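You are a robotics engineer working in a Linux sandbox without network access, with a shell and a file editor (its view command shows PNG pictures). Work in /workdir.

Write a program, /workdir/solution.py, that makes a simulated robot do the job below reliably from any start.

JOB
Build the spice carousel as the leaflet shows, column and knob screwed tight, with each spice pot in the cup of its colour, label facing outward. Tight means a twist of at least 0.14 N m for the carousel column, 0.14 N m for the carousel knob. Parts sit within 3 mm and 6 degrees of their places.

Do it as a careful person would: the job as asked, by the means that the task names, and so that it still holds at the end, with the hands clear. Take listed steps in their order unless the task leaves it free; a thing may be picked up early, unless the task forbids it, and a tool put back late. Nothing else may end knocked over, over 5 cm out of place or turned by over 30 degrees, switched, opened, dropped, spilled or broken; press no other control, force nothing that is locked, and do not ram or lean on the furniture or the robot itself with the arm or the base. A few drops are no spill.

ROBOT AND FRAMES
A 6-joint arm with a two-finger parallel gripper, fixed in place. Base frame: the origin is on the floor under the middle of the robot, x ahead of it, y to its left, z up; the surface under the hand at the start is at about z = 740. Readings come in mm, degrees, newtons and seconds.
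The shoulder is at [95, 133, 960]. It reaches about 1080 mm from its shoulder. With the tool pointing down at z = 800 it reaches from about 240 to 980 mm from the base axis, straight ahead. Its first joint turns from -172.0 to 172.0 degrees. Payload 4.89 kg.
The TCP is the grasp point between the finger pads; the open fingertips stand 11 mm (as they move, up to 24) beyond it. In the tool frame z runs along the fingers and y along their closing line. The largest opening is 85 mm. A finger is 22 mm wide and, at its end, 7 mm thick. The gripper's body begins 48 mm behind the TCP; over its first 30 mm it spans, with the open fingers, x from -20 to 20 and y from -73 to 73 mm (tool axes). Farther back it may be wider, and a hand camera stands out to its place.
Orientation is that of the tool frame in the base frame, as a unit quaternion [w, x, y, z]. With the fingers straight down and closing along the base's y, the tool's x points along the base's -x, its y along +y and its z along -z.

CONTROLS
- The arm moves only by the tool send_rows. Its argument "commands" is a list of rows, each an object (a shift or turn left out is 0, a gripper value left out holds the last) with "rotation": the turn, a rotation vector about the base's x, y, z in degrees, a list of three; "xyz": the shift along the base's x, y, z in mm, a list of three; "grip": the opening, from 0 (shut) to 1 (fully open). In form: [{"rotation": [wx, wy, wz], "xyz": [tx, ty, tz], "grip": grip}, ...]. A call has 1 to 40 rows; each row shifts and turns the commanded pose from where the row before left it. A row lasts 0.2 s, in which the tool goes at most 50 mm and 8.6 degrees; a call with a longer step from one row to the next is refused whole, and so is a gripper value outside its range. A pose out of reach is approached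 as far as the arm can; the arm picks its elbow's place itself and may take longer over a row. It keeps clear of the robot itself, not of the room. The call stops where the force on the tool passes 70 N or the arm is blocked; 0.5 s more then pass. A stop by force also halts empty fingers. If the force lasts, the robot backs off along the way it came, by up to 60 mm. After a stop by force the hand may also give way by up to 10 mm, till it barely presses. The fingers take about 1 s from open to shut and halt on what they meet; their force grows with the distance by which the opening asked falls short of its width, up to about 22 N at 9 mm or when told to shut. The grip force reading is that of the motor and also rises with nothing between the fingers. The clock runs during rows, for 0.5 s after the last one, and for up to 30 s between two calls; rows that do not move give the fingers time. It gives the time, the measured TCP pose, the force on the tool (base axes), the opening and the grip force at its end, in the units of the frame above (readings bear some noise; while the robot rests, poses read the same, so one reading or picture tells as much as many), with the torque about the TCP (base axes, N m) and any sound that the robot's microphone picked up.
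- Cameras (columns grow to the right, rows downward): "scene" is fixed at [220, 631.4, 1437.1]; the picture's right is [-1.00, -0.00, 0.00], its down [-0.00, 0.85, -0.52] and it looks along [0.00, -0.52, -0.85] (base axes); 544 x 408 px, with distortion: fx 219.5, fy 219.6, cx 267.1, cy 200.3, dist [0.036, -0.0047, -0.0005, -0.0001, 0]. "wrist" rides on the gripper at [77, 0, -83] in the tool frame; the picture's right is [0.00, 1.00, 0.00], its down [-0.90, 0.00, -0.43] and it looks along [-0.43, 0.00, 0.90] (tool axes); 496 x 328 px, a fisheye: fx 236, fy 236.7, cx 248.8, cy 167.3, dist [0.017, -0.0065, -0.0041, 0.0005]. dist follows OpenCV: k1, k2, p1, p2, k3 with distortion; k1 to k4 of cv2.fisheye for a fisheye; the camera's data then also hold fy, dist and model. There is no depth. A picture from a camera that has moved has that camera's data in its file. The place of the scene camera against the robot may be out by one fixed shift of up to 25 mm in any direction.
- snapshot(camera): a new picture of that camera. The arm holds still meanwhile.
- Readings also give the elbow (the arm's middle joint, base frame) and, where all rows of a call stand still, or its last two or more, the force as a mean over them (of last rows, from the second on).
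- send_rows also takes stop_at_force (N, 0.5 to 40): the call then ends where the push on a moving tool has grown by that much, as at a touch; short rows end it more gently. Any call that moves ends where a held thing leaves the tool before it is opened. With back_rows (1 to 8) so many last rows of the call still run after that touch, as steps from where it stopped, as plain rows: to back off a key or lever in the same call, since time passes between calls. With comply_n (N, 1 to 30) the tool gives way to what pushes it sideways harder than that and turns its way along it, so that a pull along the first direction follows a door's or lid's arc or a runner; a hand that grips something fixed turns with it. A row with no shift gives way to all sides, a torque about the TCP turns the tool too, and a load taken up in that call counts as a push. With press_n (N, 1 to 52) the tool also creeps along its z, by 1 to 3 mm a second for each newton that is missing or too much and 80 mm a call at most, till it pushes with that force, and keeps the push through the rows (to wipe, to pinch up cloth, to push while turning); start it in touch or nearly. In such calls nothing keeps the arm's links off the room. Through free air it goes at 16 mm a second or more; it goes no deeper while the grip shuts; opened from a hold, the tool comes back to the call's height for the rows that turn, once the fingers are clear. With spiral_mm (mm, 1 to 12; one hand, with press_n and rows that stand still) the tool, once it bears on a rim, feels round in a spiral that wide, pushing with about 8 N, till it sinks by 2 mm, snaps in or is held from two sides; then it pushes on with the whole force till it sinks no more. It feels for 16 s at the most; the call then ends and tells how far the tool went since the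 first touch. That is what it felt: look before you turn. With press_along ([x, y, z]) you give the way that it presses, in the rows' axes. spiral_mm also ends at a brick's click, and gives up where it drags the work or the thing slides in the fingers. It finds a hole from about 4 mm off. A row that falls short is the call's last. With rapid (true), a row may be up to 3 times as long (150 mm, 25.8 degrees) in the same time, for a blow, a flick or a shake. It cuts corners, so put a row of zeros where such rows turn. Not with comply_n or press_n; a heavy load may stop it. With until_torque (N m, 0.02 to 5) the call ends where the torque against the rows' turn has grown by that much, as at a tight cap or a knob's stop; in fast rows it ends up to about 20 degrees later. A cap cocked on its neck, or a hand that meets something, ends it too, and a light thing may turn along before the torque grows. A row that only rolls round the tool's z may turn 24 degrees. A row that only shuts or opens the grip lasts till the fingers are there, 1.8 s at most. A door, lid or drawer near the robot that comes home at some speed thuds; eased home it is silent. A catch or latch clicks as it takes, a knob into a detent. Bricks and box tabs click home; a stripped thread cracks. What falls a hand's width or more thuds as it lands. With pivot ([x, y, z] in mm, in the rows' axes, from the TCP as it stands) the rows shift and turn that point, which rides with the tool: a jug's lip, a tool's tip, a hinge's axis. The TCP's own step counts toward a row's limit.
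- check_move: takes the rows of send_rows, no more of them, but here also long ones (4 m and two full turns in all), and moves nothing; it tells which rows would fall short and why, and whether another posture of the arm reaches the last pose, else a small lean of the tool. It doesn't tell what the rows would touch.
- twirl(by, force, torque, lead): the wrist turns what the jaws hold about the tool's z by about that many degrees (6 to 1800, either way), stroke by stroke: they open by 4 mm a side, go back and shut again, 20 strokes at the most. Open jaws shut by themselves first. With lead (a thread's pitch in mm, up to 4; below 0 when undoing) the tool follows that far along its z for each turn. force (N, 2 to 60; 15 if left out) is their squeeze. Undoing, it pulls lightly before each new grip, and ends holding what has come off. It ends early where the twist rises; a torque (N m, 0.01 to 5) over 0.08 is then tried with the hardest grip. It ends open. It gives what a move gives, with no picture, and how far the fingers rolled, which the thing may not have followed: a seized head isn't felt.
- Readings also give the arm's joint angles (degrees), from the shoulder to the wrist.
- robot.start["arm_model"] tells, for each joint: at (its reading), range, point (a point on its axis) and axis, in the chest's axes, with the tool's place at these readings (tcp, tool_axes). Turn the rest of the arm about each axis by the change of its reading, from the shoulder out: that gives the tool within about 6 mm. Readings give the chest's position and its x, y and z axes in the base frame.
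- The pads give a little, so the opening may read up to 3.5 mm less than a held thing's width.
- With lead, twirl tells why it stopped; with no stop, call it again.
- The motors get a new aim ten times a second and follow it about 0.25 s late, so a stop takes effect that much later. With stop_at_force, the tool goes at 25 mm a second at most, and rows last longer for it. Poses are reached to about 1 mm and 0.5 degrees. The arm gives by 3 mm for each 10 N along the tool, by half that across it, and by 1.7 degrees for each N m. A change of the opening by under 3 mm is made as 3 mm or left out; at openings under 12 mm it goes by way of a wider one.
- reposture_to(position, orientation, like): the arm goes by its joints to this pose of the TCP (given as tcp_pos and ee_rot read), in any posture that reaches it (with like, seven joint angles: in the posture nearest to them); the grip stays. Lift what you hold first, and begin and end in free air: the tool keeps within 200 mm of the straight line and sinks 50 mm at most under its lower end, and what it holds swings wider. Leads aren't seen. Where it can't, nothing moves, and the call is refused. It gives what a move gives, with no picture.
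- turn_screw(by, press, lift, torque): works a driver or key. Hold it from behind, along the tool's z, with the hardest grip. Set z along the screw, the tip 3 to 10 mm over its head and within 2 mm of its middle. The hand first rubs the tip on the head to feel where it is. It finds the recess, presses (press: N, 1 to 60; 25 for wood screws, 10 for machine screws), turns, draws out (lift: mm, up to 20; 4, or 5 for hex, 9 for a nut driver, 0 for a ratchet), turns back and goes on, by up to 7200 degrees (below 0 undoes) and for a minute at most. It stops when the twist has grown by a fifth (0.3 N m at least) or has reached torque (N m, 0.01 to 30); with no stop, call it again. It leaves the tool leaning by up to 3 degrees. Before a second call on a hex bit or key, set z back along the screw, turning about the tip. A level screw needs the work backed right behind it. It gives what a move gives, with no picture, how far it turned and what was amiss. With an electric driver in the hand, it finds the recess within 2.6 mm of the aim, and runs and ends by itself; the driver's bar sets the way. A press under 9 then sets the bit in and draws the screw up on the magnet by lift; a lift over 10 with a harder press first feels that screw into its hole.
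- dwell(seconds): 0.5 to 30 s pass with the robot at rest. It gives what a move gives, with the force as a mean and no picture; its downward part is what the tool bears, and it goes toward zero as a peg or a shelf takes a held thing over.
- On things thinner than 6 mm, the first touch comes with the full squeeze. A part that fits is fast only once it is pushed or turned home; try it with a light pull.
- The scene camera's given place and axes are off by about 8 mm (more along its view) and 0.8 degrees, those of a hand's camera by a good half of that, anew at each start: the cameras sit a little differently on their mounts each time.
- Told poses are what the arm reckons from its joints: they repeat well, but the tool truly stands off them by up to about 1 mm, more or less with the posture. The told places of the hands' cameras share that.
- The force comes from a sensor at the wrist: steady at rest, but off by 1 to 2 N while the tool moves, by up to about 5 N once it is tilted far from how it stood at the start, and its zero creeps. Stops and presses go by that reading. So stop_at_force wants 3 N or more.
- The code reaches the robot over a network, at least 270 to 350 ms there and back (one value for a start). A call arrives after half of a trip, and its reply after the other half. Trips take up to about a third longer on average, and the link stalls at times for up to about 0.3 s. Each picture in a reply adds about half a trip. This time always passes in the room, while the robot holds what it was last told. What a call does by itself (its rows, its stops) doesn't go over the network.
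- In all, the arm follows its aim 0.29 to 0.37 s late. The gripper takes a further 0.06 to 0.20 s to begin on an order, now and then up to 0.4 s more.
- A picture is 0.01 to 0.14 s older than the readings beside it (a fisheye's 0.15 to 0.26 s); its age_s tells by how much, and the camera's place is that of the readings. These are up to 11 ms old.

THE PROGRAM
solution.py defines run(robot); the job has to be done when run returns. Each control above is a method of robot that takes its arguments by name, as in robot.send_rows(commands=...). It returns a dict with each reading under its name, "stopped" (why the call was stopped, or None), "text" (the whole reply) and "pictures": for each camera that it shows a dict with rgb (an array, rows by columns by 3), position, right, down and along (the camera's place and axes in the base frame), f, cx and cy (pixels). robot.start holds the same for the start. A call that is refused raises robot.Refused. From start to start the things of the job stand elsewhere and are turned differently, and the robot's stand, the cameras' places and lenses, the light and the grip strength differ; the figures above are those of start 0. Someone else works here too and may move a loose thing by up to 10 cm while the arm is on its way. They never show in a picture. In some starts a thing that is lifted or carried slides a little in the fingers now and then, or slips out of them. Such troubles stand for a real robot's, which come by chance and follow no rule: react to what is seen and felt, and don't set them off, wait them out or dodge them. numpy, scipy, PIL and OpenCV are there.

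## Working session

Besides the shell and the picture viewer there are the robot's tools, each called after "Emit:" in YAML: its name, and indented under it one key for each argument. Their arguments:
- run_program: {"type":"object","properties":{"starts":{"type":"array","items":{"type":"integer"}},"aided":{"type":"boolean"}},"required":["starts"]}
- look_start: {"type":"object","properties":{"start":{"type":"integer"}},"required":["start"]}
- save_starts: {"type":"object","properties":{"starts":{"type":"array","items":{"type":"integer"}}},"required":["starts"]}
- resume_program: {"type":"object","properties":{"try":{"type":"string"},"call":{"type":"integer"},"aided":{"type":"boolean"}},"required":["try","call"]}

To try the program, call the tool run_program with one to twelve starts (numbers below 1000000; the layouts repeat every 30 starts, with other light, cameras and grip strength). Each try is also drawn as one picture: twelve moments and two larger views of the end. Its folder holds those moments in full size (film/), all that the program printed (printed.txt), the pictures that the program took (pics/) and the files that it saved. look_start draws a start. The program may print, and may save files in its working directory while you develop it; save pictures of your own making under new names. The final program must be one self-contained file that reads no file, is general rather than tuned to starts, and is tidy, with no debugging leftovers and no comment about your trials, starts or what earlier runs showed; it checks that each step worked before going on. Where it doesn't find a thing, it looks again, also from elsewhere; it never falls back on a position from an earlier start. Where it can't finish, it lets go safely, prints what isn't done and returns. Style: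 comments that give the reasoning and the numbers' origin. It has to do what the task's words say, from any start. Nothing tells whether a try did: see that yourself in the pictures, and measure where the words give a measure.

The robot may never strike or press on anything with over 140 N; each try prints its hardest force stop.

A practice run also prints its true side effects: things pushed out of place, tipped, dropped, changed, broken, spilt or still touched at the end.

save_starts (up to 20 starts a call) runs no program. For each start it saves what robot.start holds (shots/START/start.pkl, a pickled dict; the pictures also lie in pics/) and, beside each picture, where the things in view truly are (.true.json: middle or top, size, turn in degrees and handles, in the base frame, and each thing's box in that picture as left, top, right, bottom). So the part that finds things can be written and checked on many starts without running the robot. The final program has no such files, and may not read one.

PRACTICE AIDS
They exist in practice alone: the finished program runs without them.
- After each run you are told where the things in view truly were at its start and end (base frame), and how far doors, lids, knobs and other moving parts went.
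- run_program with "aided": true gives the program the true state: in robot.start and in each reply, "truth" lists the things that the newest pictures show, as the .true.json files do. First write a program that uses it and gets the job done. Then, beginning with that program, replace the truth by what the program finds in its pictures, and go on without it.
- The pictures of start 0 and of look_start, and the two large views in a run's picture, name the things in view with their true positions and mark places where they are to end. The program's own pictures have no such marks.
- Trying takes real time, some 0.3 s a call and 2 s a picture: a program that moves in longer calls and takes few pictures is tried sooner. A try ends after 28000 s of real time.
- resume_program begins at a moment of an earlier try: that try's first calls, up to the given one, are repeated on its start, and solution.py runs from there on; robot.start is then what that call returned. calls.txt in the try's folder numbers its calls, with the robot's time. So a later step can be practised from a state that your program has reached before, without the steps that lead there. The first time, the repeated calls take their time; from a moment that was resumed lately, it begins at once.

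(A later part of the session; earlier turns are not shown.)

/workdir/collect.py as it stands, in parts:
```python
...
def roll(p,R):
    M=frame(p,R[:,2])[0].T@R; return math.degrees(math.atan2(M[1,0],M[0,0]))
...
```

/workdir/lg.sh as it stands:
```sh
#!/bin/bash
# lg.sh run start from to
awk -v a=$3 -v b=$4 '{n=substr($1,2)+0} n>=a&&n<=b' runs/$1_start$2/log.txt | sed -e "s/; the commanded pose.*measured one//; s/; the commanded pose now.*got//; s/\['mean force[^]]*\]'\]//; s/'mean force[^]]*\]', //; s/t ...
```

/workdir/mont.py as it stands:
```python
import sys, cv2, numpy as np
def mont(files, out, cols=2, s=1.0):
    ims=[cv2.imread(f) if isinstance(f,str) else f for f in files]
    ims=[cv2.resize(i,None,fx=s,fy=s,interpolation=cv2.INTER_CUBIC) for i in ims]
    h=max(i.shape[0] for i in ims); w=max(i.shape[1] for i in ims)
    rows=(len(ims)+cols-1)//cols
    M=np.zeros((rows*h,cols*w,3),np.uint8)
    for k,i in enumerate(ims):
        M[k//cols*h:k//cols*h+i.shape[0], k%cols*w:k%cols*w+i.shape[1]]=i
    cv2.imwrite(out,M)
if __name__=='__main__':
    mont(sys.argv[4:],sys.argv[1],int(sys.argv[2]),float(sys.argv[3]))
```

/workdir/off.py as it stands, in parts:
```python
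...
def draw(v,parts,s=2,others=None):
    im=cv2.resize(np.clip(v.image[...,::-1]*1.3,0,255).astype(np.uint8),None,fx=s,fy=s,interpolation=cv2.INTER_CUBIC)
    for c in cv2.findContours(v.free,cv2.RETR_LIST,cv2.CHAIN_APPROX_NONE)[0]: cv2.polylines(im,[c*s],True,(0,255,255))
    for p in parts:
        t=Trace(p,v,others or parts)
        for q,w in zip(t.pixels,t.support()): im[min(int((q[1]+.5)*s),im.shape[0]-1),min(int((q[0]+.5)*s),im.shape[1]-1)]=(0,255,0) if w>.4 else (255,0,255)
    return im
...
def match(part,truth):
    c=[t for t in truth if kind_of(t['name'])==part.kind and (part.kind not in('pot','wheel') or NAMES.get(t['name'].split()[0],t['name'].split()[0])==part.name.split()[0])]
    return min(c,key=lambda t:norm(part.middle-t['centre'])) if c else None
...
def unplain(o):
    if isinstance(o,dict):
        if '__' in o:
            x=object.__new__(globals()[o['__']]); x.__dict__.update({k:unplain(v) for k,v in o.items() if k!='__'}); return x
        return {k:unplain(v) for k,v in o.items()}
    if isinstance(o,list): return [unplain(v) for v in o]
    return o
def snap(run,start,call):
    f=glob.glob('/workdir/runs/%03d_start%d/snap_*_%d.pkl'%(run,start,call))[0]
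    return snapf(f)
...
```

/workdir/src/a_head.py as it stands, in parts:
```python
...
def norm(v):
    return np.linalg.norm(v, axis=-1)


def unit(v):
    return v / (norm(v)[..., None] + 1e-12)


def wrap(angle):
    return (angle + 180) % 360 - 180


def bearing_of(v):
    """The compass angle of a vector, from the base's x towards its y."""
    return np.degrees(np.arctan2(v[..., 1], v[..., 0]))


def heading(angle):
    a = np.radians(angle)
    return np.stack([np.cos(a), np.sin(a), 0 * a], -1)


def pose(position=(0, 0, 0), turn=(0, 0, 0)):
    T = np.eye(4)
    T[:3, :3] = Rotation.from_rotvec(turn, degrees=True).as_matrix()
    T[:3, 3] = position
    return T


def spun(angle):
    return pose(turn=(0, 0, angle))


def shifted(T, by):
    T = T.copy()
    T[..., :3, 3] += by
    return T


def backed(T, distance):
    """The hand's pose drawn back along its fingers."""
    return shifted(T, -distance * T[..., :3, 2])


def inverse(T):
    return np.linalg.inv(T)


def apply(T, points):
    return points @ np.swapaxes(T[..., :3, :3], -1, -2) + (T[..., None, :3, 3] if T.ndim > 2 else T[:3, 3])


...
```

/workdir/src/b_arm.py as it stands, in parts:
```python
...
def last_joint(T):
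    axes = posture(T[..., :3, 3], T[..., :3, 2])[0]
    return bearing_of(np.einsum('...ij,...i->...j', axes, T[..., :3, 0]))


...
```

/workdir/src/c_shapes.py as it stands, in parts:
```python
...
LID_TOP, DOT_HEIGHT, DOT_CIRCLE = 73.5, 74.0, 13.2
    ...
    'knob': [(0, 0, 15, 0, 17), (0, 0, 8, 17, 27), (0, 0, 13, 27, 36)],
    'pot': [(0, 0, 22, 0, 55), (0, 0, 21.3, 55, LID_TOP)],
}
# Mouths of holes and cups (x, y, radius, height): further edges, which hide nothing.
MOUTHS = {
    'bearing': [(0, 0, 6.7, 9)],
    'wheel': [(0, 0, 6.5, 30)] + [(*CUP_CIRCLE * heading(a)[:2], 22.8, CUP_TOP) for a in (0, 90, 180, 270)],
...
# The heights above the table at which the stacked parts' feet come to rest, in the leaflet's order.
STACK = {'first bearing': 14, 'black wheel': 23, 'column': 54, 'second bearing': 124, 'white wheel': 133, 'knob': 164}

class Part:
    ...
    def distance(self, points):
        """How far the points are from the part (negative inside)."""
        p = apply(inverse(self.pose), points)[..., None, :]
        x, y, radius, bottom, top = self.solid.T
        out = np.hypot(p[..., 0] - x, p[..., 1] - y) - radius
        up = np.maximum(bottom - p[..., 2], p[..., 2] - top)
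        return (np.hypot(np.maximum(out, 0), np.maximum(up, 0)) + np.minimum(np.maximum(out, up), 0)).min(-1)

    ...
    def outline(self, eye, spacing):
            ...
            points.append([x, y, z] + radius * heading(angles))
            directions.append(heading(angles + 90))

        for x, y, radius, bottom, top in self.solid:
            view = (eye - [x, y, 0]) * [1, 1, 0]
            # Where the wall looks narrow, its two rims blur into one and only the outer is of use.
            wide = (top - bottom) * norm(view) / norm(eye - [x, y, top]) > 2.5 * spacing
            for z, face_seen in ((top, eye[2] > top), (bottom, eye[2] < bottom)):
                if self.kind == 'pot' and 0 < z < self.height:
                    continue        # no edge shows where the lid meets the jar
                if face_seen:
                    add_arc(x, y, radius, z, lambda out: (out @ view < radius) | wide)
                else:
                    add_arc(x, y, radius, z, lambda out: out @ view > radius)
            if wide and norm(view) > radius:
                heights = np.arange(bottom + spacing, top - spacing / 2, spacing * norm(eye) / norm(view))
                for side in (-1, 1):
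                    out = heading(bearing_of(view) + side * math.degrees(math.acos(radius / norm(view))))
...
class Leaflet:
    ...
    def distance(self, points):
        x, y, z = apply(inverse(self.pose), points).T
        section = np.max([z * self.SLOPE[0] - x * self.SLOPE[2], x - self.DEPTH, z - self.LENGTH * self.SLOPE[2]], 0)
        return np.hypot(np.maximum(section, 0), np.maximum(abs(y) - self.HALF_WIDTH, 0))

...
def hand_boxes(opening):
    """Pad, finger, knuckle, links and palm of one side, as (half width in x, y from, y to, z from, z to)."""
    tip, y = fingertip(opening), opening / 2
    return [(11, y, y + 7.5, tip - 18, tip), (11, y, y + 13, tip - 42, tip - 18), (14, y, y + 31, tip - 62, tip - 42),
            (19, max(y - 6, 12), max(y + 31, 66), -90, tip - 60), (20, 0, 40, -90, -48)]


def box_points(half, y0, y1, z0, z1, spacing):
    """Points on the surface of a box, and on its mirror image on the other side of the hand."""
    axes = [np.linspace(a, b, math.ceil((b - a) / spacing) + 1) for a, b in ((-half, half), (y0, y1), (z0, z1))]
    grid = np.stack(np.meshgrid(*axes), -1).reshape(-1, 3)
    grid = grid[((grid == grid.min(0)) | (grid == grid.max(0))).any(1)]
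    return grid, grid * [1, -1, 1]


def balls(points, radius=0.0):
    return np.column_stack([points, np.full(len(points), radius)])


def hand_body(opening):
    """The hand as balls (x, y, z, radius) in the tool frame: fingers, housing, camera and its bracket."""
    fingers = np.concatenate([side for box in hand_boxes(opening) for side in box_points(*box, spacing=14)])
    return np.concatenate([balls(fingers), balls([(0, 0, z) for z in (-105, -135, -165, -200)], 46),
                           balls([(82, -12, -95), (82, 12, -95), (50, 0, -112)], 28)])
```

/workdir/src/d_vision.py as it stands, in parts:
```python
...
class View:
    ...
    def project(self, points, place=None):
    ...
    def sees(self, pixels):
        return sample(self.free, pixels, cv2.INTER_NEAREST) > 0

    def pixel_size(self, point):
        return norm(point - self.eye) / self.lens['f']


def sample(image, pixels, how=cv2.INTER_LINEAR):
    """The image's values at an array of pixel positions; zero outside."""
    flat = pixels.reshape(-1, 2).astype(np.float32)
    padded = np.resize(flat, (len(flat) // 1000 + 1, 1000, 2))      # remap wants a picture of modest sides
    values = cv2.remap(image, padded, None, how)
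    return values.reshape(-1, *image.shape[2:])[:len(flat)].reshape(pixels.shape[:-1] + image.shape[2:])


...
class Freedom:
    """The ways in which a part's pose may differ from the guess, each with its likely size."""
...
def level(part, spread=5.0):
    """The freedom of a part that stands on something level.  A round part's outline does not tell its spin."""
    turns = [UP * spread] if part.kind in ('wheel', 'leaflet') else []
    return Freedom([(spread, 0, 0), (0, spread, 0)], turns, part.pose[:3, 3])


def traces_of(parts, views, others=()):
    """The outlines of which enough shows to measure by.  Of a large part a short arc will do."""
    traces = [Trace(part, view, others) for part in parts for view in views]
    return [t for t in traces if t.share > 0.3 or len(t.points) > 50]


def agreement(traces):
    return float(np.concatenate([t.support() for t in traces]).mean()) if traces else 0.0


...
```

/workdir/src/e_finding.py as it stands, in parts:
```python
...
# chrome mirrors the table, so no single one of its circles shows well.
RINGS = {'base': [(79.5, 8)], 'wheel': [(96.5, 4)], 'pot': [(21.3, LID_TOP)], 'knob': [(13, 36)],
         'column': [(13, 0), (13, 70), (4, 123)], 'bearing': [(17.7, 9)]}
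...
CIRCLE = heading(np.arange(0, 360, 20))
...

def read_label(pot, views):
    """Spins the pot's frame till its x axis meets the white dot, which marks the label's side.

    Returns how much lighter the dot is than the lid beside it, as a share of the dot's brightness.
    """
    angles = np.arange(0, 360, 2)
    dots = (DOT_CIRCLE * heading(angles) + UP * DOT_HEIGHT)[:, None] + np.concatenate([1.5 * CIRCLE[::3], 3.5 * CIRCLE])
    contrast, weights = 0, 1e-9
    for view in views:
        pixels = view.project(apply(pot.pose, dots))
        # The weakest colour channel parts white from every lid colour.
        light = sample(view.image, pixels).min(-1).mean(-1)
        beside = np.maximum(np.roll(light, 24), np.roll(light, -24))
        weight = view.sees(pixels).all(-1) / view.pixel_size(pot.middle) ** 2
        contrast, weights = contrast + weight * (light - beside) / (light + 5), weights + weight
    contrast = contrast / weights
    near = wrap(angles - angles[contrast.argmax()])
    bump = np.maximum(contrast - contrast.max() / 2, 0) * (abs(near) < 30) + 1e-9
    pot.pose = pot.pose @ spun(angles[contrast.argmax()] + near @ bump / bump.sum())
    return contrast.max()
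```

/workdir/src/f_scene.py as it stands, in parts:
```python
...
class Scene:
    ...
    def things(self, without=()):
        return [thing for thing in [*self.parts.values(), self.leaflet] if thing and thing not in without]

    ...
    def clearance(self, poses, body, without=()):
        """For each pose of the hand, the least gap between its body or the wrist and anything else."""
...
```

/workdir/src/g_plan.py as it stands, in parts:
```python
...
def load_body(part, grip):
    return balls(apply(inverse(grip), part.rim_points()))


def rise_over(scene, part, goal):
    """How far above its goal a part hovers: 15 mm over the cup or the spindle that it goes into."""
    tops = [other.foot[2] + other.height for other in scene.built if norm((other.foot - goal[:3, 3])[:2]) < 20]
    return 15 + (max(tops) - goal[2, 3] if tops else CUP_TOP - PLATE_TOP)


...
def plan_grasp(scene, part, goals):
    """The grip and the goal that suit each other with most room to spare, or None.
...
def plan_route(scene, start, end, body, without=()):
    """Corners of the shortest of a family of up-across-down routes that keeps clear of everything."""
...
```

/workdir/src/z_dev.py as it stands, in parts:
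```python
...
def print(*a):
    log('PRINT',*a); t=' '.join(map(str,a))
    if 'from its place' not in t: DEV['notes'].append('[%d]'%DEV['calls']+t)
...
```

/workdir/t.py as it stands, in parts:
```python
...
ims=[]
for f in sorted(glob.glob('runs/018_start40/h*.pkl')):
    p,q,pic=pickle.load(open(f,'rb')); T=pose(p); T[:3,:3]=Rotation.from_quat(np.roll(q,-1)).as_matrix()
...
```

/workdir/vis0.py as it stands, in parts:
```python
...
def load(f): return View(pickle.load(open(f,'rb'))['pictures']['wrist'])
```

View /workdir/o.png

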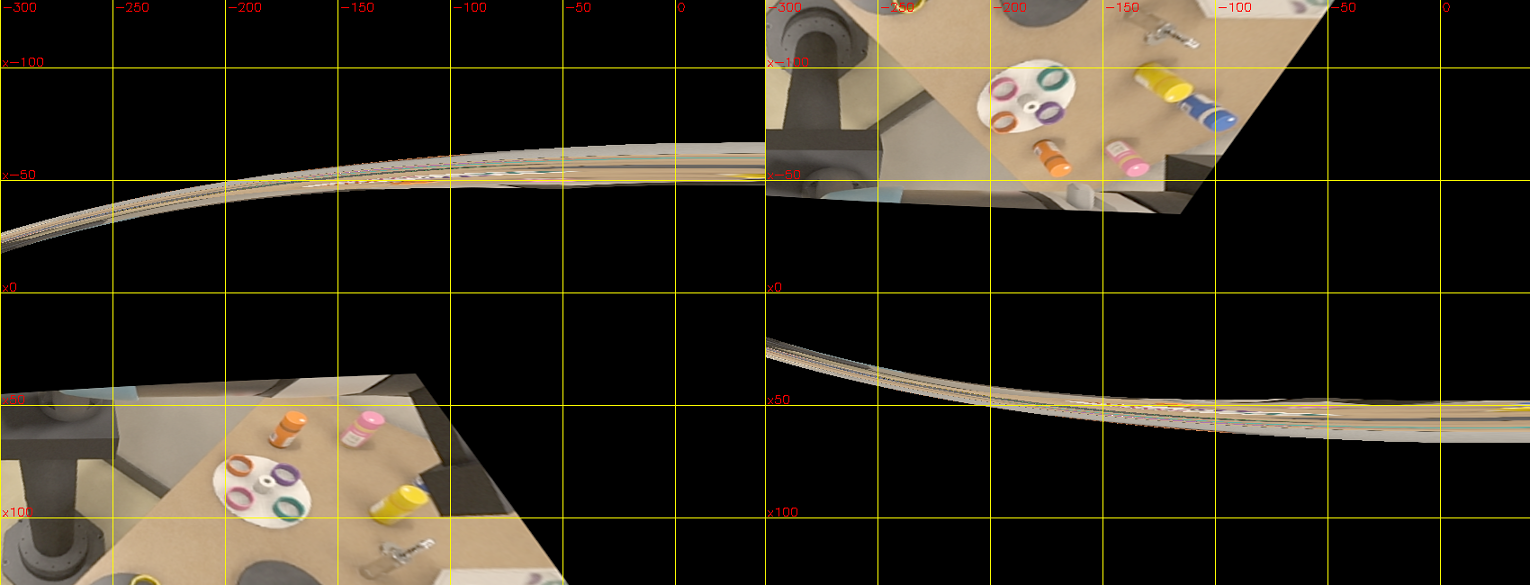

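```bash
cd /workdir; cat > solution.py <<'E'
import numpy as np, pickle
from scipy.spatial.transform import Rotation as R
def run(robot):
    pic=robot.start['pictures']['scene']; c,rt,dn,al=[np.array(pic[k]) for k in('position','right','down','along')]; print(c,al)
    robot.send_rows(commands=[{'xyz':[0,15,20]}]*10)
    n=0
    for z in (rt,-rt):
      for x in (dn,al,-dn,-al):
        M=np.column_stack([x,np.cross(z,x),z]); q=np.roll(R.from_matrix(M).as_quat(),1)
        try:
            r=robot.reposture_to(position=(c+330*al+110*z).tolist(),orientation=q.tolist())
        except robot.Refused as e: continue
        s=robot.snapshot(camera='scene'); pickle.dump((r['tcp_pos'],r['ee_rot'],s['pictures']['scene']),open('h%d.pkl'%n,'wb')); n+=1
      if n>1: break
E
```

```text
(no output)
```

Emit:
run_program:
  starts: [0]
  aided: true

```text
start 0: the program ran to its end; ended at 21 s after 9 calls; force stops 0; side effects: none; picture: runs/019_start0/film.png
truly, at the start (base frame, mm): carousel base middle [421.0, 301.0, 773.0], turned -45.0 degrees; thrust bearing middle [156.0, 582.0, 744.0], turned -158.0 degrees; black carousel wheel middle [216.0, 362.0, 755.0], turned -72.0 degrees; chilli pot middle [308.0, 596.0, 777.0], turned 51.0 degrees; curry pot middle [584.0, -79.0, 777.0], turned -144.0 degrees; pepper pot middle [83.0, 505.0, 777.0], turned -100.0 degrees; salt pot middle [723.0, -108.0, 777.0], turned -9.0 degrees; thrust bearing middle [736.0, 3.0, 744.0], turned 130.0 degrees; white carousel wheel middle [458.0, 91.0, 755.0], turned -25.0 degrees; five spice pot middle [715.0, 100.0, 777.0], turned 100.0 degrees; garlic pot middle [-28.0, 475.0, 777.0], turned -55.0 degrees; cumin pot middle [226.0, 632.0, 777.0], turned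 -45.0 degrees; ginger pot middle [633.0, 172.0, 777.0], turned -158.0 degrees; carousel column middle [576.0, 227.0, 801.0], turned -23.0 degrees; carousel knob middle [360.0, 467.0, 758.0], turned -84.0 degrees
truly, at the end (base frame, mm): carousel base middle [421.0, 301.0, 773.0], turned -45.0 degrees; thrust bearing middle [156.0, 582.0, 744.0], turned -158.0 degrees; black carousel wheel middle [216.0, 362.0, 755.0], turned -72.0 degrees; chilli pot middle [308.0, 596.0, 777.0], turned 51.0 degrees; curry pot middle [584.0, -79.0, 777.0], turned -144.0 degrees; pepper pot middle [83.0, 505.0, 777.0], turned -100.0 degrees; white carousel wheel middle [458.0, 91.0, 755.0], turned -25.0 degrees; garlic pot middle [-28.0, 475.0, 777.0], turned -55.0 degrees; cumin pot middle [226.0, 632.0, 777.0], turned -45.0 degrees; carousel knob middle [360.0, 467.0, 758.0], turned -84.0 degrees
[ 220.   631.4 1437.1] [ 0.0023 -0.523  -0.8523]
```

```bash
cd /workdir; sed -i 's/018_start40/019_start0/' t.py; python3 t.py
```

```text
runs/019_start0/h0.pkl [   1. -330. -109.]
runs/019_start0/h1.pkl [-330.   -1. -109.]
runs/019_start0/h2.pkl [  -1.  329. -110.]
runs/019_start0/h3.pkl [ 330.    0. -110.]
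```

View /workdir/o.png

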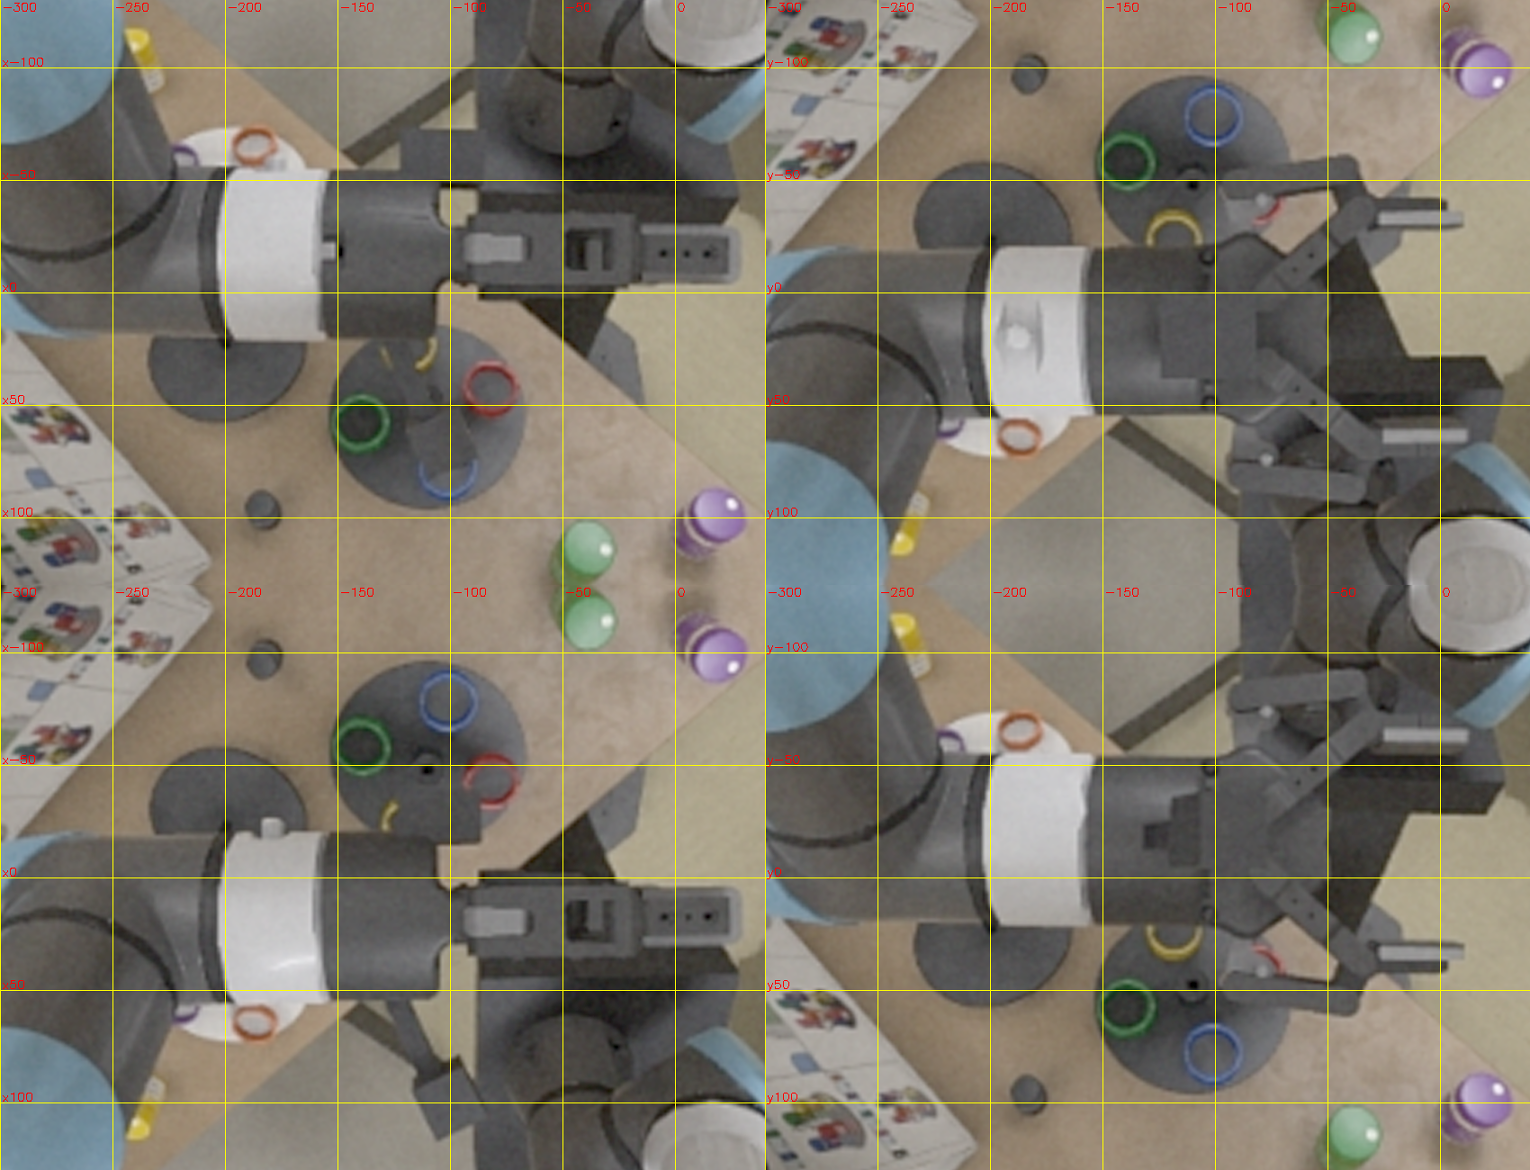

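```bash
cd /workdir; python3 - <<'E'
s=open('src/c_shapes.py').read()
old=s[s.index("def hand_body(opening):"):]
new='''def hand_body(opening):
    """The hand as balls (x, y, z, radius) in the tool frame: fingers, cable box, housing, camera and its bracket."""
    fingers = np.concatenate([side for box in hand_boxes(opening) for side in box_points(*box, spacing=14)])
    cable_box = np.concatenate(box_points(13, 0, 18, -124, -84, spacing=14)) - [43, 0, 0]
    return np.concatenate([balls(fingers), balls(cable_box), balls([(0, 0, z) for z in range(-110, -220, -25)], 42),
                           balls([(82, 0, -97), (54, 0, -115)], 25)])


'''
open('src/c_shapes.py','w').write(s.replace(old,new))
E
cat > t.py <<'E'
from off import *
def dbg(run,s,c,name):
    v=snap(run,s,c); sc=v.scene; p=sc.parts[name]
    g=[sc.goal(p)] if p.kind=='pot' else [sc.goal(p,a) for a in range(0,360,45)]
    grip,goal=plan_grasp(sc,p,g); body=np.concatenate([hand_body(44),load_body(p,grip)])
    a=backed(p.pose@grip,90); b=shifted(goal@grip,UP*rise_over(sc,p,goal))
    print(s,name,'clear',sc.clearance(np.array([a,b]),body,[p]),'rise',rise_over(sc,p,goal),last_joint(a),last_joint(b),b[:3,3])
    for t in sc.things([p]):
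        d=(t.distance(apply(b,body[:,:3]))-body[:,3]).min()
        if d<15: print('  end',t.name,d.round(1))
    try: print(len(plan_route(sc,a,b,body,[p])))
    except Trouble as e: print(e)
dbg(16,44,219,'orange pot'); dbg(16,51,110,'yellow pot')
v=snap(16,47,148); sc=v.scene; body=hand_body(57)
for t in sc.things():
    d=(t.distance(apply(v.tool,body[:,:3]))-body[:,3]).min()
    if d<25: print('  start',t.name,d.round(1))
E
python3 t.py; ./lg.sh 016 47 146 153 150; ./lg.sh 016 51 111 117 150;./lg.sh 016 50 136 142 190; ./lg.sh 016 50 160 165 150
```

```text
44 orange pot clear [25.         -1.44743282] rise -21.95713259317654 21.387308470144486 7.23565574018898 [461.39346143 327.41298451 922.1661318 ]
  end white wheel -1.4
  end red pot 14.9
no clear route
51 yellow pot clear [ 8.43246719 14.86729167] rise 31.0 135.50965776105267 95.97384695599997 [460.34119779 543.52672382 865.09352285]
  end black wheel 14.9
no clear route
[146 489] rows 2 [554.4, 507, 833.6] F [0.6, -0.1, -0.3] Tz 0.02 w 56.7 
[147 492] rows 6 [554.9, 506.4, 923.6] F [-0.5, 0.3, -2.2] Tz -0.01 w 56.7 
[148 492] track_carousel -> True true [562, 442, 778] yaw -83 tilt 0 | est-true [-0.5, -0.4, -0.6] dyaw -0.6 tilt 0.2
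[148 492] placing_error blue pot -> [0.16, 0.33] true [553, 508, 804] yaw -174 tilt 0 | est-true [0.9, -0.8, -0.7] dyaw 0.7 tilt 0.4 
[148 492] PRINT blue pot: 0.2 mm from its place, label +0.3 degrees
[148 492] mount blue pot -> true [553, 508, 804] yaw -174 tilt 0 | est-true [0.9, -0.8, -0.7] dyaw 0.7 tilt 0.4 
[148 492] PRINT second bearing: no clear route.
[149 495] rows 2 [555, 506.4, 923.5] F [-0.4, 0.1, -1.8] Tz 0 w 49.7 
[150 497] rows 2 [555, 506.4, 923.5] F [-0.4, -0.1, -2] Tz -0.01 w 49.7 
[151 501] rows 17 [856.8, 277, 1008.5] F [-0.4, 0.4, -1] Tz 0 w 85.3 
[152 503] rows 2 [857.1, 277.6, 1009.4] F [0, 0.5, -1.2] Tz 0.01 w 85.3 
[111 379] rows 26 [682.2, -23.2, 896.1] F [0.3, 0, -0.1] Tz 0.03 w 57.5 
[112 379] measure yellow pot -> True true [682, -24, 777] yaw 82 tilt 0 | est-true [0.4, 0.1, -0.1] dyaw -1.1 tilt 0 
[113 382] rows 4 [682.8, -23.6, 843.6] F [-0.4, -0.5, -0.3] Tz 0.03 w 57.5 
[114 385] rows 11 {'stop_at_force': 5} [682.6, -24.1, 806.8] F [0.6, 0, -0.1] Tz 0.03 w 57.5 
[115 387] rows 2 [682.6, -24.1, 807.1] F [0.5, -0.1, 0] Tz 0.04 w 44 
[116 389] rows 8 [682.5, -23.9, 897.2] F [-0.3, -0.4, -0.9] Tz -0.02 w 44 
[116 389] PRINT yellow pot: no clear route.
[117 399] rows 40 [338.5, 408.4, 893.4] F [0.1, -1.3, -0.3] Tz 0.02 w 44 
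[136 457] rows 18 [567.3, 376, 865.3] F [0.3, 0, -0.5] Tz 0.01 w 43.6 
[137 457] measure_load yellow pot -> [0.78, 0.78] true [567, 375, 835] yaw 3 tilt 0 | est-true [0.3, 0.9, -0.5] dyaw 109 tilt 0.4 
[137 457] track_carousel -> True true [562, 442, 778] yaw -85 tilt 0 | est-true [-0.5, -0.5, -0.2] dyaw 0.3 tilt 0.1
[138 463] rows 21 [568, 376.2, 865.9] F [0.2, 0.1, -0.4] Tz 0.01 w 43.6 
[139 463] measure_load yellow pot -> [0.83, 0.83] true [567, 376, 836] yaw -103 tilt 0 | est-true [0.7, 0.3, -1.2] dyaw 0.8 tilt 0.4 
[139 463] track_carousel -> True true [562, 442, 778] yaw -85 tilt 0 | est-true [-0.4, -0.2, -0.2] dyaw 0.2 tilt 0.2
[140 469] rows 21 [567.7, 376.2, 865.9] F [0.2, -0.2, -0.6] Tz 0.01 w 43.6 
[141 469] measure_load yellow pot -> [0.77, 0.77] true [568, 375, 836] yaw 4 tilt 1 | est-true [-0.3, 0.7, -1] dyaw 107.1 tilt 0.2 
[141 469] track_carousel -> True true [562, 442, 778] yaw -85 tilt 0 | est-true [-0.4, -0.1, -0.2] dyaw 0.3 tilt 0.2
[141 469] PRINT yellow pot: the yellow pot does not go home.
[142 475] rows 19 [281.6, 482, 832.5] F [-0.1, 0.2, -0.3] Tz 0.01 w 43.6 
[160 518] rows 11 {'stop_at_force': 5} [283.3, 483.4, 806.3] F [0.3, 0.3, 0.3] Tz 0 w 57.2 
[161 520] rows 2 [283.3, 483.5, 806.6] F [0.3, 0.3, 0.3] Tz 0 w 43.6 
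[162 522] rows 8 [283.1, 483.2, 897.3] F [0.5, 0.3, -1.3] Tz -0.01 w 43.6 
[163 528] rows 24 [567, 375.9, 864.3] F [0.4, 0.1, -0.6] Tz -0.01 w 43.6 
[164 528] measure_load yellow pot -> [0.75, 0.78] true [567, 376, 835] yaw 2 tilt 0 | est-true [-0, 0.9, -0.8] dyaw 106.2 tilt 0.3 
[164 528] track_carousel -> True true [562, 442, 778] yaw -85 tilt 0 | est-true [-0.7, -0.4, -0.2] dyaw 0.3 tilt 0.2
[164 528] PRINT yellow pot: no clear route.
[165 535] rows 19 [280.1, 481, 831.4] F [0.3, 0.5, -0.4] Tz 0 w 43.6 
```

```bash
cd /workdir; cat > t.py <<'E'
from off import *
ims=[]
for s,c in ((44,205),(49,180),(48,270),(44,74),(44,178),(44,192)):
    v=snap(16,s,c)
    v.load.pose=v.tool@inverse(v.grip); v.image=255*(v.image/255)**.7/1.3
    im=draw(v,[v.load],s=4); ims.append(im[380:920,740:1260] if c!=192 else cv2.resize(im[:,360:1620],(520,540),interpolation=cv2.INTER_AREA))
mont(ims,'o.png',3)
E
python3 t.py; ./lg.sh 016 51 104 110 190
```

```text
[104 362] rows 25 [390.4, 481.9, 866.8] F [-0.2, -0.2, -1.1] Tz 0.01 w 44 
[105 362] measure_load green pot -> [0.63, 0.61] true [390, 482, 836] yaw -93 tilt 0 | est-true [0.5, -0.3, -0.1] dyaw -4.8 tilt 0.5 
[105 362] track_carousel -> True true [456, 477, 778] yaw 86 tilt 0 | est-true [-0, 0.7, 0.1] dyaw 0.2 tilt 0.3
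[106 364] rows 2 [389.7, 482.8, 857.4] F [0.3, -0.2, -0.4] Tz 0.02 w 44 
[107 368] rows 16 {'stop_at_force': 4} [390.1, 482.8, 834.6] F [0.3, -0.3, 1] Tz 0.04 w 44 @ 15: TOUCH 
[107 368] lower_onto green pot -> True true [390, 482, 804] yaw -89 tilt 0 | est-true [0.5, -0.3, 31.9] dyaw -8.8 tilt 0.5 
[108 370] rows 2 [390.1, 482.7, 834.6] F [-0.1, -0.7, -0.1] Tz 0.04 w 57.5 
[109 372] rows 6 [389.7, 482.5, 924.2] F [0, 0.3, -1] Tz 0.02 w 57.5 
[110 372] track_carousel -> True true [456, 477, 778] yaw 86 tilt 0 | est-true [-0.1, 0.8, 0.1] dyaw -0.1 tilt 0.2
[110 372] placing_error green pot -> [0.5, 5.36] true [390, 482, 804] yaw -89 tilt 0 | est-true [0.1, 0.6, -0.6] dyaw 0.3 tilt 0.4 
[110 372] PRINT green pot: 0.5 mm from its place, label +5.4 degrees
[110 372] mount green pot -> true [390, 482, 804] yaw -89 tilt 0 | est-true [0.1, 0.6, -0.6] dyaw 0.3 tilt 0.4 
```

View /workdir/o.png

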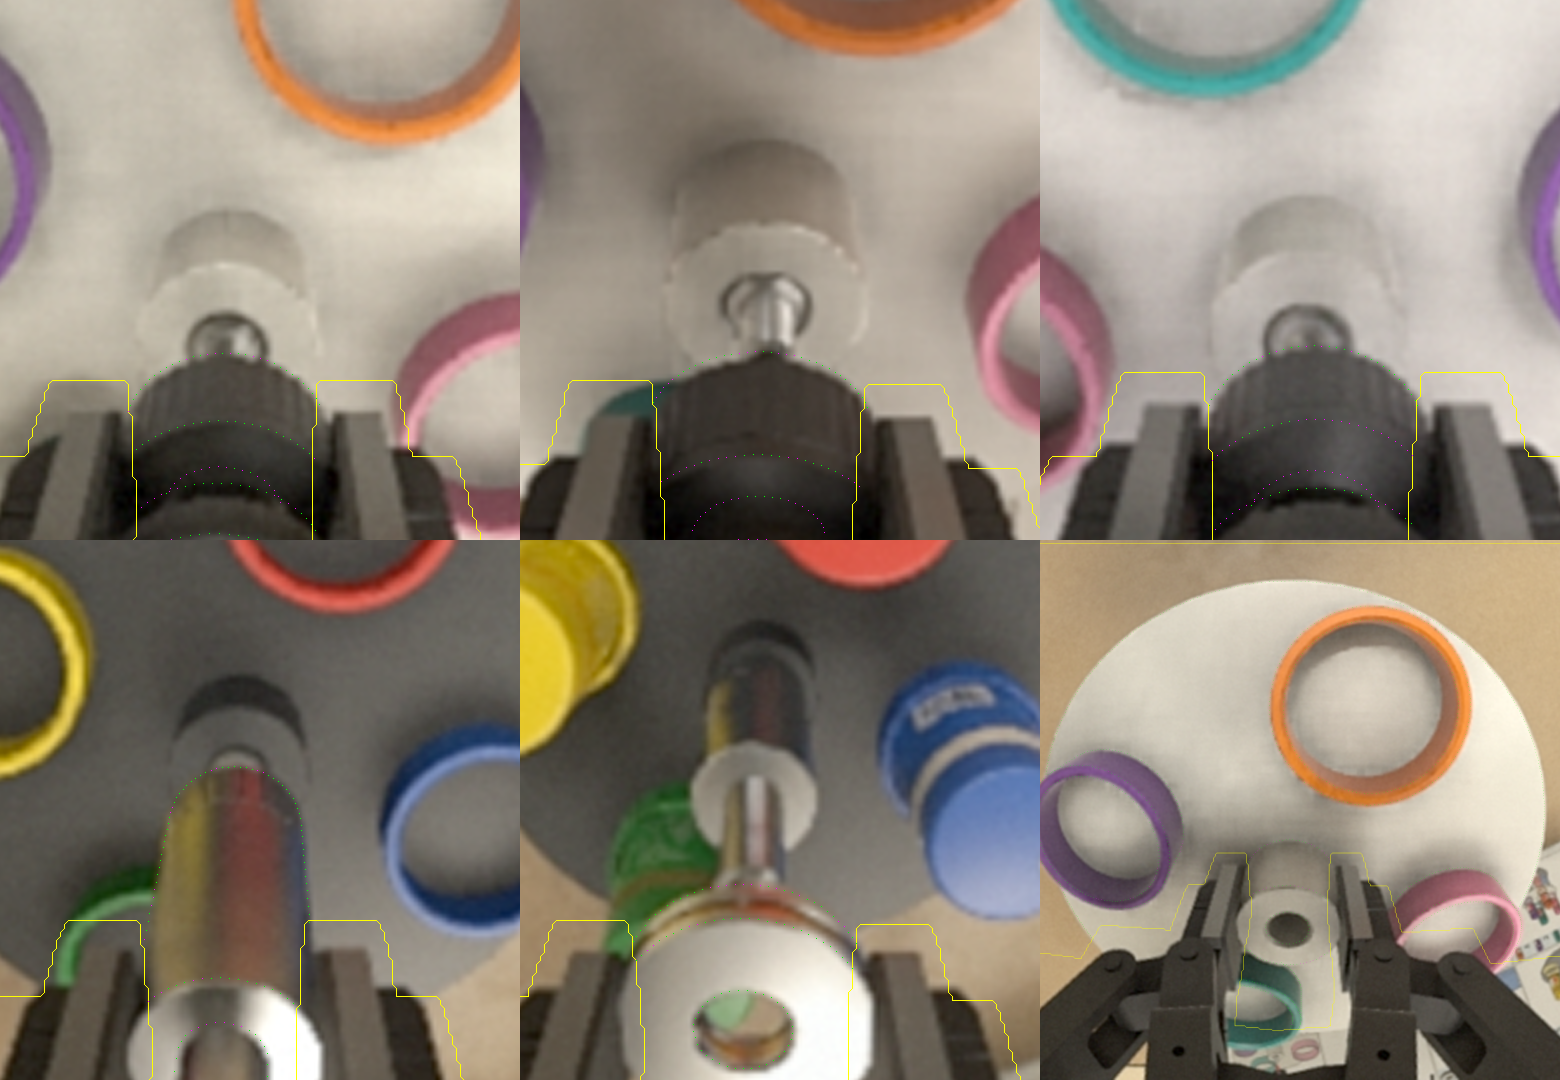

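```bash
cd /workdir; cat > data16.py <<'E'
from off import *
import re
def gather(run,starts):
    out=[]
    for s in starts:
        last=None
        txt=open('runs/%03d_start%d/log.txt'%(run,s)).read()
        for m in re.finditer(r'\[(\d+) \d+\] (measure|measure_load|placing_error) (\w+ ?\w*) ->',txt):
            c,what,name=int(m[1]),m[2],m[3].strip()
            if what=='measure_load' and last==(what,name): continue
            last=(what,name); v=snap(run,s,c); v.what,v.name,v.id=what,name,(s,c); out.append(v)
    return out
E
cat > t.py <<'E'
from data16 import *
V=[v for v in gather(16,(44,47,48,49,50,51)) if v.name.endswith('pot') and v.what=='measure_load']
rs=np.arange(19.5,23.1,.5); zs=np.arange(-3,77,.5)
def sup(v,T,r,z,ang):
    P=r*heading(ang)+UP*z; W=apply(T,P); px=v.project(W); al=unit(v.project(apply(T,P+.1*heading(ang+90)))-px); nx,ny=al[:,1],-al[:,0]
    f=sample(v.edges,px); g=sample(v.image,px+.7*np.c_[nx,ny])-sample(v.image,px-.7*np.c_[nx,ny]); return norm(g).mean()
near=np.zeros(len(zs)); top=np.zeros((2,len(rs)))
for v in V:
    T=v.tool@inverse(v.grip); a=bearing_of(apply(inverse(T),v.eye))
    near+=[sup(v,T,22,z,a+np.arange(-40,41,5.)) for z in zs]
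    top+=[[sup(v,T,r,73.5,a+o+np.arange(-40,41,5.)) for r in rs] for o in(0,180)]
near/=len(V); print(len(V),[(z,round(n)) for k,(z,n) in enumerate(zip(zs.tolist(),near)) if 0<k<len(zs)-1 and n>near[k-1] and n>near[k+1]])
print(rs); print((top/len(V)).round())
E
python3 t.py
```

```text
39 [(1.5, 41), (8.0, 57), (16.0, 19), (20.5, 17), (24.5, 19), (36.5, 47), (44.5, 21), (49.5, 23), (58.0, 21), (67.0, 2), (69.5, 2), (76.0, 11)]
[19.5 20.  20.5 21.  21.5 22.  22.5 23. ]
[[ 9. 11. 11. 10.  9.  7.  4.  3.]
 [13. 22. 31. 34. 28. 18. 12. 11.]]
```

```bash
cd /workdir; python3 - <<'E'
s=open('src/c_shapes.py').read()
s=s.replace("'pot': [(0, 0, 22, 0, 55), (0, 0, 21.3, 55, LID_TOP)],","'pot': [(0, 0, 22, 1, 71), (0, 0, 20.8, 71, LID_TOP)],")
s=s.replace("""                if self.kind == 'pot' and 0 < z < self.height:
                    continue        # no edge shows where the lid meets the jar""","""                if self.kind == 'pot' and z == 71:
                    continue        # the lid's shoulder is rounded and shows no edge""")
s=s.replace("'knob': 164}","'knob': 165}")
open('src/c_shapes.py','w').write(s)
s=open('src/e_finding.py').read()
s=s.replace("'pot': [(21.3, LID_TOP)]","'pot': [(21, LID_TOP)]")
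old=s[s.index("def read_label(pot, views):"):]
new='''def read_label(pot, views):
    """Spins the pot's frame till its x axis meets the white dot on the lid, which marks the label's side.

    Returns how much of the dot's 4.5 mm circle shows as a step from light to dark, 1 at best.
    Glare on the lid may be as bright as the dot, but it has no such step.
    """
    angles = np.arange(0, 360, 1.5)
    dots = (DOT_CIRCLE * heading(angles) + UP * DOT_HEIGHT)[:, None]
    steps, weights = 0, 1e-9
    for view in views:
        inner, outer = (view.project(apply(pot.pose, dots + radius * CIRCLE)) for radius in (3.4, 5.6))
        # The weakest colour channel parts white from every lid colour.
        light, dark = sample(view.image, inner).min(-1), sample(view.image, outer).min(-1)
        weight = view.sees(outer).all(-1) / view.pixel_size(pot.middle) ** 2
        steps, weights = steps + weight * np.tanh(20 * (light - dark) / (light + 5)).mean(-1), weights + weight
    steps = steps / weights
    near = wrap(angles - angles[steps.argmax()])
    bump = np.maximum(steps - 0.6 * steps.max(), 0) * (abs(near) < 30) + 1e-9
    pot.pose = pot.pose @ spun(angles[steps.argmax()] + near @ bump / bump.sum())
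    return steps.max()


'''
open('src/e_finding.py','w').write(s.replace(old,new))
E
cat > t.py <<'E'
from data16 import *
V=gather(16,(44,47,48,49,50,51))
def load_fit(part,view,grip):
    tool=view.tool; part.pose=tool@inverse(grip); x,y,z=tool[:3,:3].T
    contact=apply(part.pose,UP*HOLDS[part.kind].height)
    slid=copy.copy(part)
    kept=fit([part],[view],Freedom([x/4,y/2,z/6],[y/6]+[UP]*(part.kind=='wheel'),contact))
    slid.pose=shifted(slid.pose,-UP*10)
    fit([slid],[view],Freedom([4*UP]),search=3) if 0 else None
    best=[]
    for d in np.arange(-2,HOLDS[part.kind].depth+part.height-HOLDS[part.kind].height,1.):
        slid.pose=shifted(tool@inverse(grip),-UP*d); best.append((agreement(traces_of([slid],[view])),d))
    d=max(best)[1]; slid.pose=shifted(tool@inverse(grip),-UP*d)
    moved=fit([slid],[view],Freedom([x/2,y/2,z/2],[y/2],contact))
    return kept,moved,d,slid
res={}
for v in V:
    p=copy.copy(v.scene.parts[v.name]); t=match(p,v.truth) if v.what=='measure' else None
    if v.what=='measure_load':
        row=[]
        for sl in (0,3,6,12):
            if sl>HOLDS[p.kind].depth+p.height-HOLDS[p.kind].height-2: continue
            g=pose(-UP*sl)@v.grip   # believed higher than it is
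            k,m,d,s=load_fit(p,v,g); row.append((k,m,d-sl))
            if sl==0:
                t=match(p,v.truth); e=norm((p.pose-v.tool@inverse(v.grip))[:3,3])
                if p.kind=='pot':
                    c=read_label(p,[v]); res.setdefault('label hand',[]).append((c,wrap(bearing_of(p.pose[:3,0])-t['yaw']+90)))
        res.setdefault(p.kind,[]).append(np.r_[e,np.ravel(row)])
    elif p.kind=='pot':
        if v.what=='measure': a=fit([p],[v],level(p,4),v.scene.things([v.scene.parts[v.name]]),search=2)
        else: a=fit([p],[v],Freedom(np.eye(3),pivot=p.foot),v.scene.things([v.scene.parts[v.name]]),search=2)
        t=match(p,v.truth); c=read_label(p,[v]); res.setdefault('label '+v.what,[]).append((c,wrap(bearing_of(p.pose[:3,0])-t['yaw']+90),a))
np.set_printoptions(precision=2,suppress=True,linewidth=200)
for k,r in res.items():
    r=np.array(r); print(k,len(r)); print('  min',r.min(0)); print('  med',np.median(r,0)); print('  max',r.max(0))
    if k.startswith('label'): print('  sd',r[:,1].std())
E
python3 t.py
```

```text
bearing 11
  min [ 0.14  0.78  0.78 -1.    0.28  0.78 -1.  ]
  med [0.4  0.87 0.87 0.   0.77 0.87 0.  ]
  max [0.69 0.9  0.9  0.   0.89 0.9  0.  ]
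wheel 11
  min [0.15 0.64 0.69 0.   0.39 0.69 0.   0.17 0.69 0.   0.12 0.69 0.  ]
  med [0.47 0.85 0.84 0.   0.81 0.84 0.   0.36 0.84 0.   0.17 0.84 0.  ]
  max [1.18 0.9  0.9  2.   0.88 0.9  2.   0.4  0.9  2.   0.19 0.9  2.  ]
column 6
  min [ 0.32  0.53  0.52 -1.    0.48  0.52 -1.    0.18  0.52 -1.    0.26  0.52 -1.  ]
  med [ 0.51  0.59  0.57 -1.    0.5   0.57 -1.    0.22  0.57 -1.    0.33  0.57 -1.  ]
  max [0.72 0.65 0.65 0.   0.56 0.65 0.   0.28 0.65 0.   0.38 0.65 0.  ]
label measure 44
  min [ 1.   -3.3   0.68]
  med [1.   0.32 0.8 ]
  max [1.   3.97 0.9 ]
  sd 1.652588650703685
label hand 39
  min [ 0.89 -4.1 ]
  med [ 1.   -0.56]
  max [ 1.   13.81]
  sd 3.656424424587743
pot 39
  min [ 0.1   0.48  0.52 -2.    0.43  0.52 -4.    0.27  0.52 -4.    0.15  0.49 -4.  ]
  med [0.44 0.61 0.62 0.   0.57 0.62 0.   0.4  0.61 0.   0.28 0.61 0.  ]
  max [ 1.23  0.81  0.85 19.    0.7   0.85 19.    0.64  0.85 19.    0.37  0.85 16.  ]
label placing_error 22
  min [ 1.   -2.51  0.6 ]
  med [ 1.   -0.36  0.68]
  max [1.   2.53 0.86]
  sd 1.23774788288058
knob 5
  min [ 0.33  0.4   0.44 -2.    0.2   0.44 -2.   -0.    0.43 -2.    0.07  0.43 -2.  ]
  med [0.42 0.42 0.45 0.   0.41 0.44 0.   0.13 0.45 0.   0.23 0.46 0.  ]
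  max [0.5  0.54 0.55 0.   0.45 0.55 0.   0.18 0.55 0.   0.26 0.55 0.  ]
```

```bash
cd /workdir; python3 - <<'E'
s=open('src/c_shapes.py').read()
s=s.replace("""# Mouths of holes and cups (x, y, radius, height): further edges, which hide nothing.
MOUTHS = {
""","""# Mouths of holes and cups, and the dot on a lid (x, y, radius, height): further edges, which hide nothing.
MOUTHS = {
    'pot': [(DOT_CIRCLE, 0, 4.5, DOT_HEIGHT)],
""")
open('src/c_shapes.py','w').write(s)
E
cat > t2.py <<'E'
from data16 import *
V=[v for v in gather(16,(44,47,48,49,50,51)) if v.name.endswith('pot') and v.what=='measure_load']
ims=[]
for v in V:
    part=copy.copy(v.load); tool=v.tool; part.pose=tool@inverse(v.grip); x,y,z=tool[:3,:3].T
    contact=apply(part.pose,UP*55); y0=bearing_of(part.pose[:3,0])
    best=[]
    for d in np.arange(-2,29,1.):
        s=copy.copy(part); s.pose=shifted(part.pose,-UP*d); best.append((agreement(traces_of([s],[v])),d))
    kept=fit([part],[v],Freedom([x/4,y/2,z/6],[y/6,3*UP],contact)); t=match(part,v.truth)
    e1=wrap(bearing_of(part.pose[:3,0])-t['yaw']+90); c=read_label(part,[v]); e2=wrap(bearing_of(part.pose[:3,0])-t['yaw']+90)
    rel=wrap(bearing_of(part.pose[:3,0])-bearing_of(x))
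    print(v.id,v.name[:4],'%.2f best %.2f@%d pre %.1f fit %.1f read %.1f rel %.0f'%(kept,*max(best),wrap(y0-t['yaw']+90),e1,e2,rel),end=' | ' if len(ims)%1 else '\n') if abs(e2)>3 or abs(e1)>3 or abs(max(best)[1])>2 else None
    if abs(e2)>4 or abs(max(best)[1])>2: ims.append(draw(v,[part],s=3)[380:900,500:1000])
mont(ims[:6],'o.png',3)
E
python3 t2.py
```

```text
(44, 225) oran 0.80 best 0.78@-1 pre -0.2 fit -1.9 read -3.8 rel -14
(47, 143) blue 0.77 best 0.78@1 pre 2.3 fit 2.2 read 4.6 rel -48
(48, 198) blue 0.61 best 0.59@0 pre 0.1 fit -1.3 read -3.6 rel -4
(48, 289) oran 0.71 best 0.68@0 pre -2.8 fit -4.5 read -3.3 rel -11
(50, 137) yell 0.66 best 0.65@0 pre 2.2 fit 2.0 read -3.0 rel 5
(50, 164) yell 0.63 best 0.57@-2 pre 3.1 fit 2.5 read -3.2 rel 4
(50, 188) yell 0.66 best 0.61@0 pre 2.6 fit 2.4 read -3.2 rel 4
(50, 218) yell 0.61 best 0.53@-2 pre 3.2 fit 2.4 read -3.8 rel 3
(51, 157) blue 0.62 best 0.56@-1 pre -3.2 fit -3.7 read -3.0 rel 0
(51, 279) oran 0.62 best 0.67@0 pre -2.3 fit -3.7 read 12.5 rel -35
(51, 300) oran 0.78 best 0.72@0 pre -2.7 fit -0.0 read 13.6 rel -34
```

View /workdir/o.png

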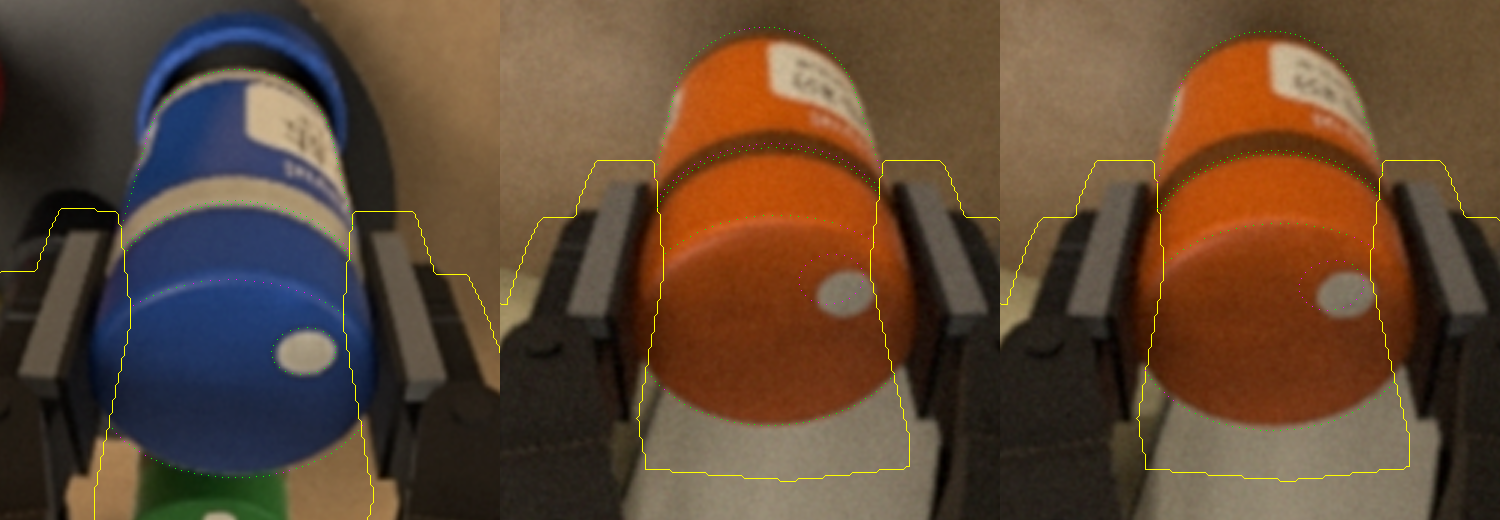

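```bash
cd /workdir; python3 - <<'E'
s=open('off.py').read()
s=s.replace("for k,v in o.items() if k!='__'}); return x","for k,v in o.items() if k!='__'})\n            if o['__']=='Part': x.solid=np.array(SOLIDS[x.kind],float)\n            return x")
open('off.py','w').write(s)
E
python3 t.py | grep -A4 -E "^(label|pot)"
```

```text
label measure 44
  min [ 1.   -3.24  0.79]
  med [1.   0.11 0.88]
  max [1.   3.38 0.96]
  sd 1.489865171242467
label hand 39
  min [ 0.78 -3.09]
  med [ 1.   -0.79]
  max [ 1.   13.56]
  sd 3.438471208138094
pot 39
  min [ 0.02  0.5   0.7  -2.    0.34  0.7  -2.    0.28  0.7  -2.    0.19  0.72 -2.  ]
  med [0.39 0.82 0.83 0.   0.5  0.83 0.   0.39 0.83 0.   0.36 0.83 0.  ]
  max [1.05 0.91 0.91 2.   0.62 0.91 2.   0.48 0.91 2.   0.52 0.91 2.  ]
label placing_error 22
  min [ 1.   -3.47  0.66]
  med [ 1.   -0.42  0.87]
  max [1.   1.58 0.92]
  sd 1.0289105910538316
```

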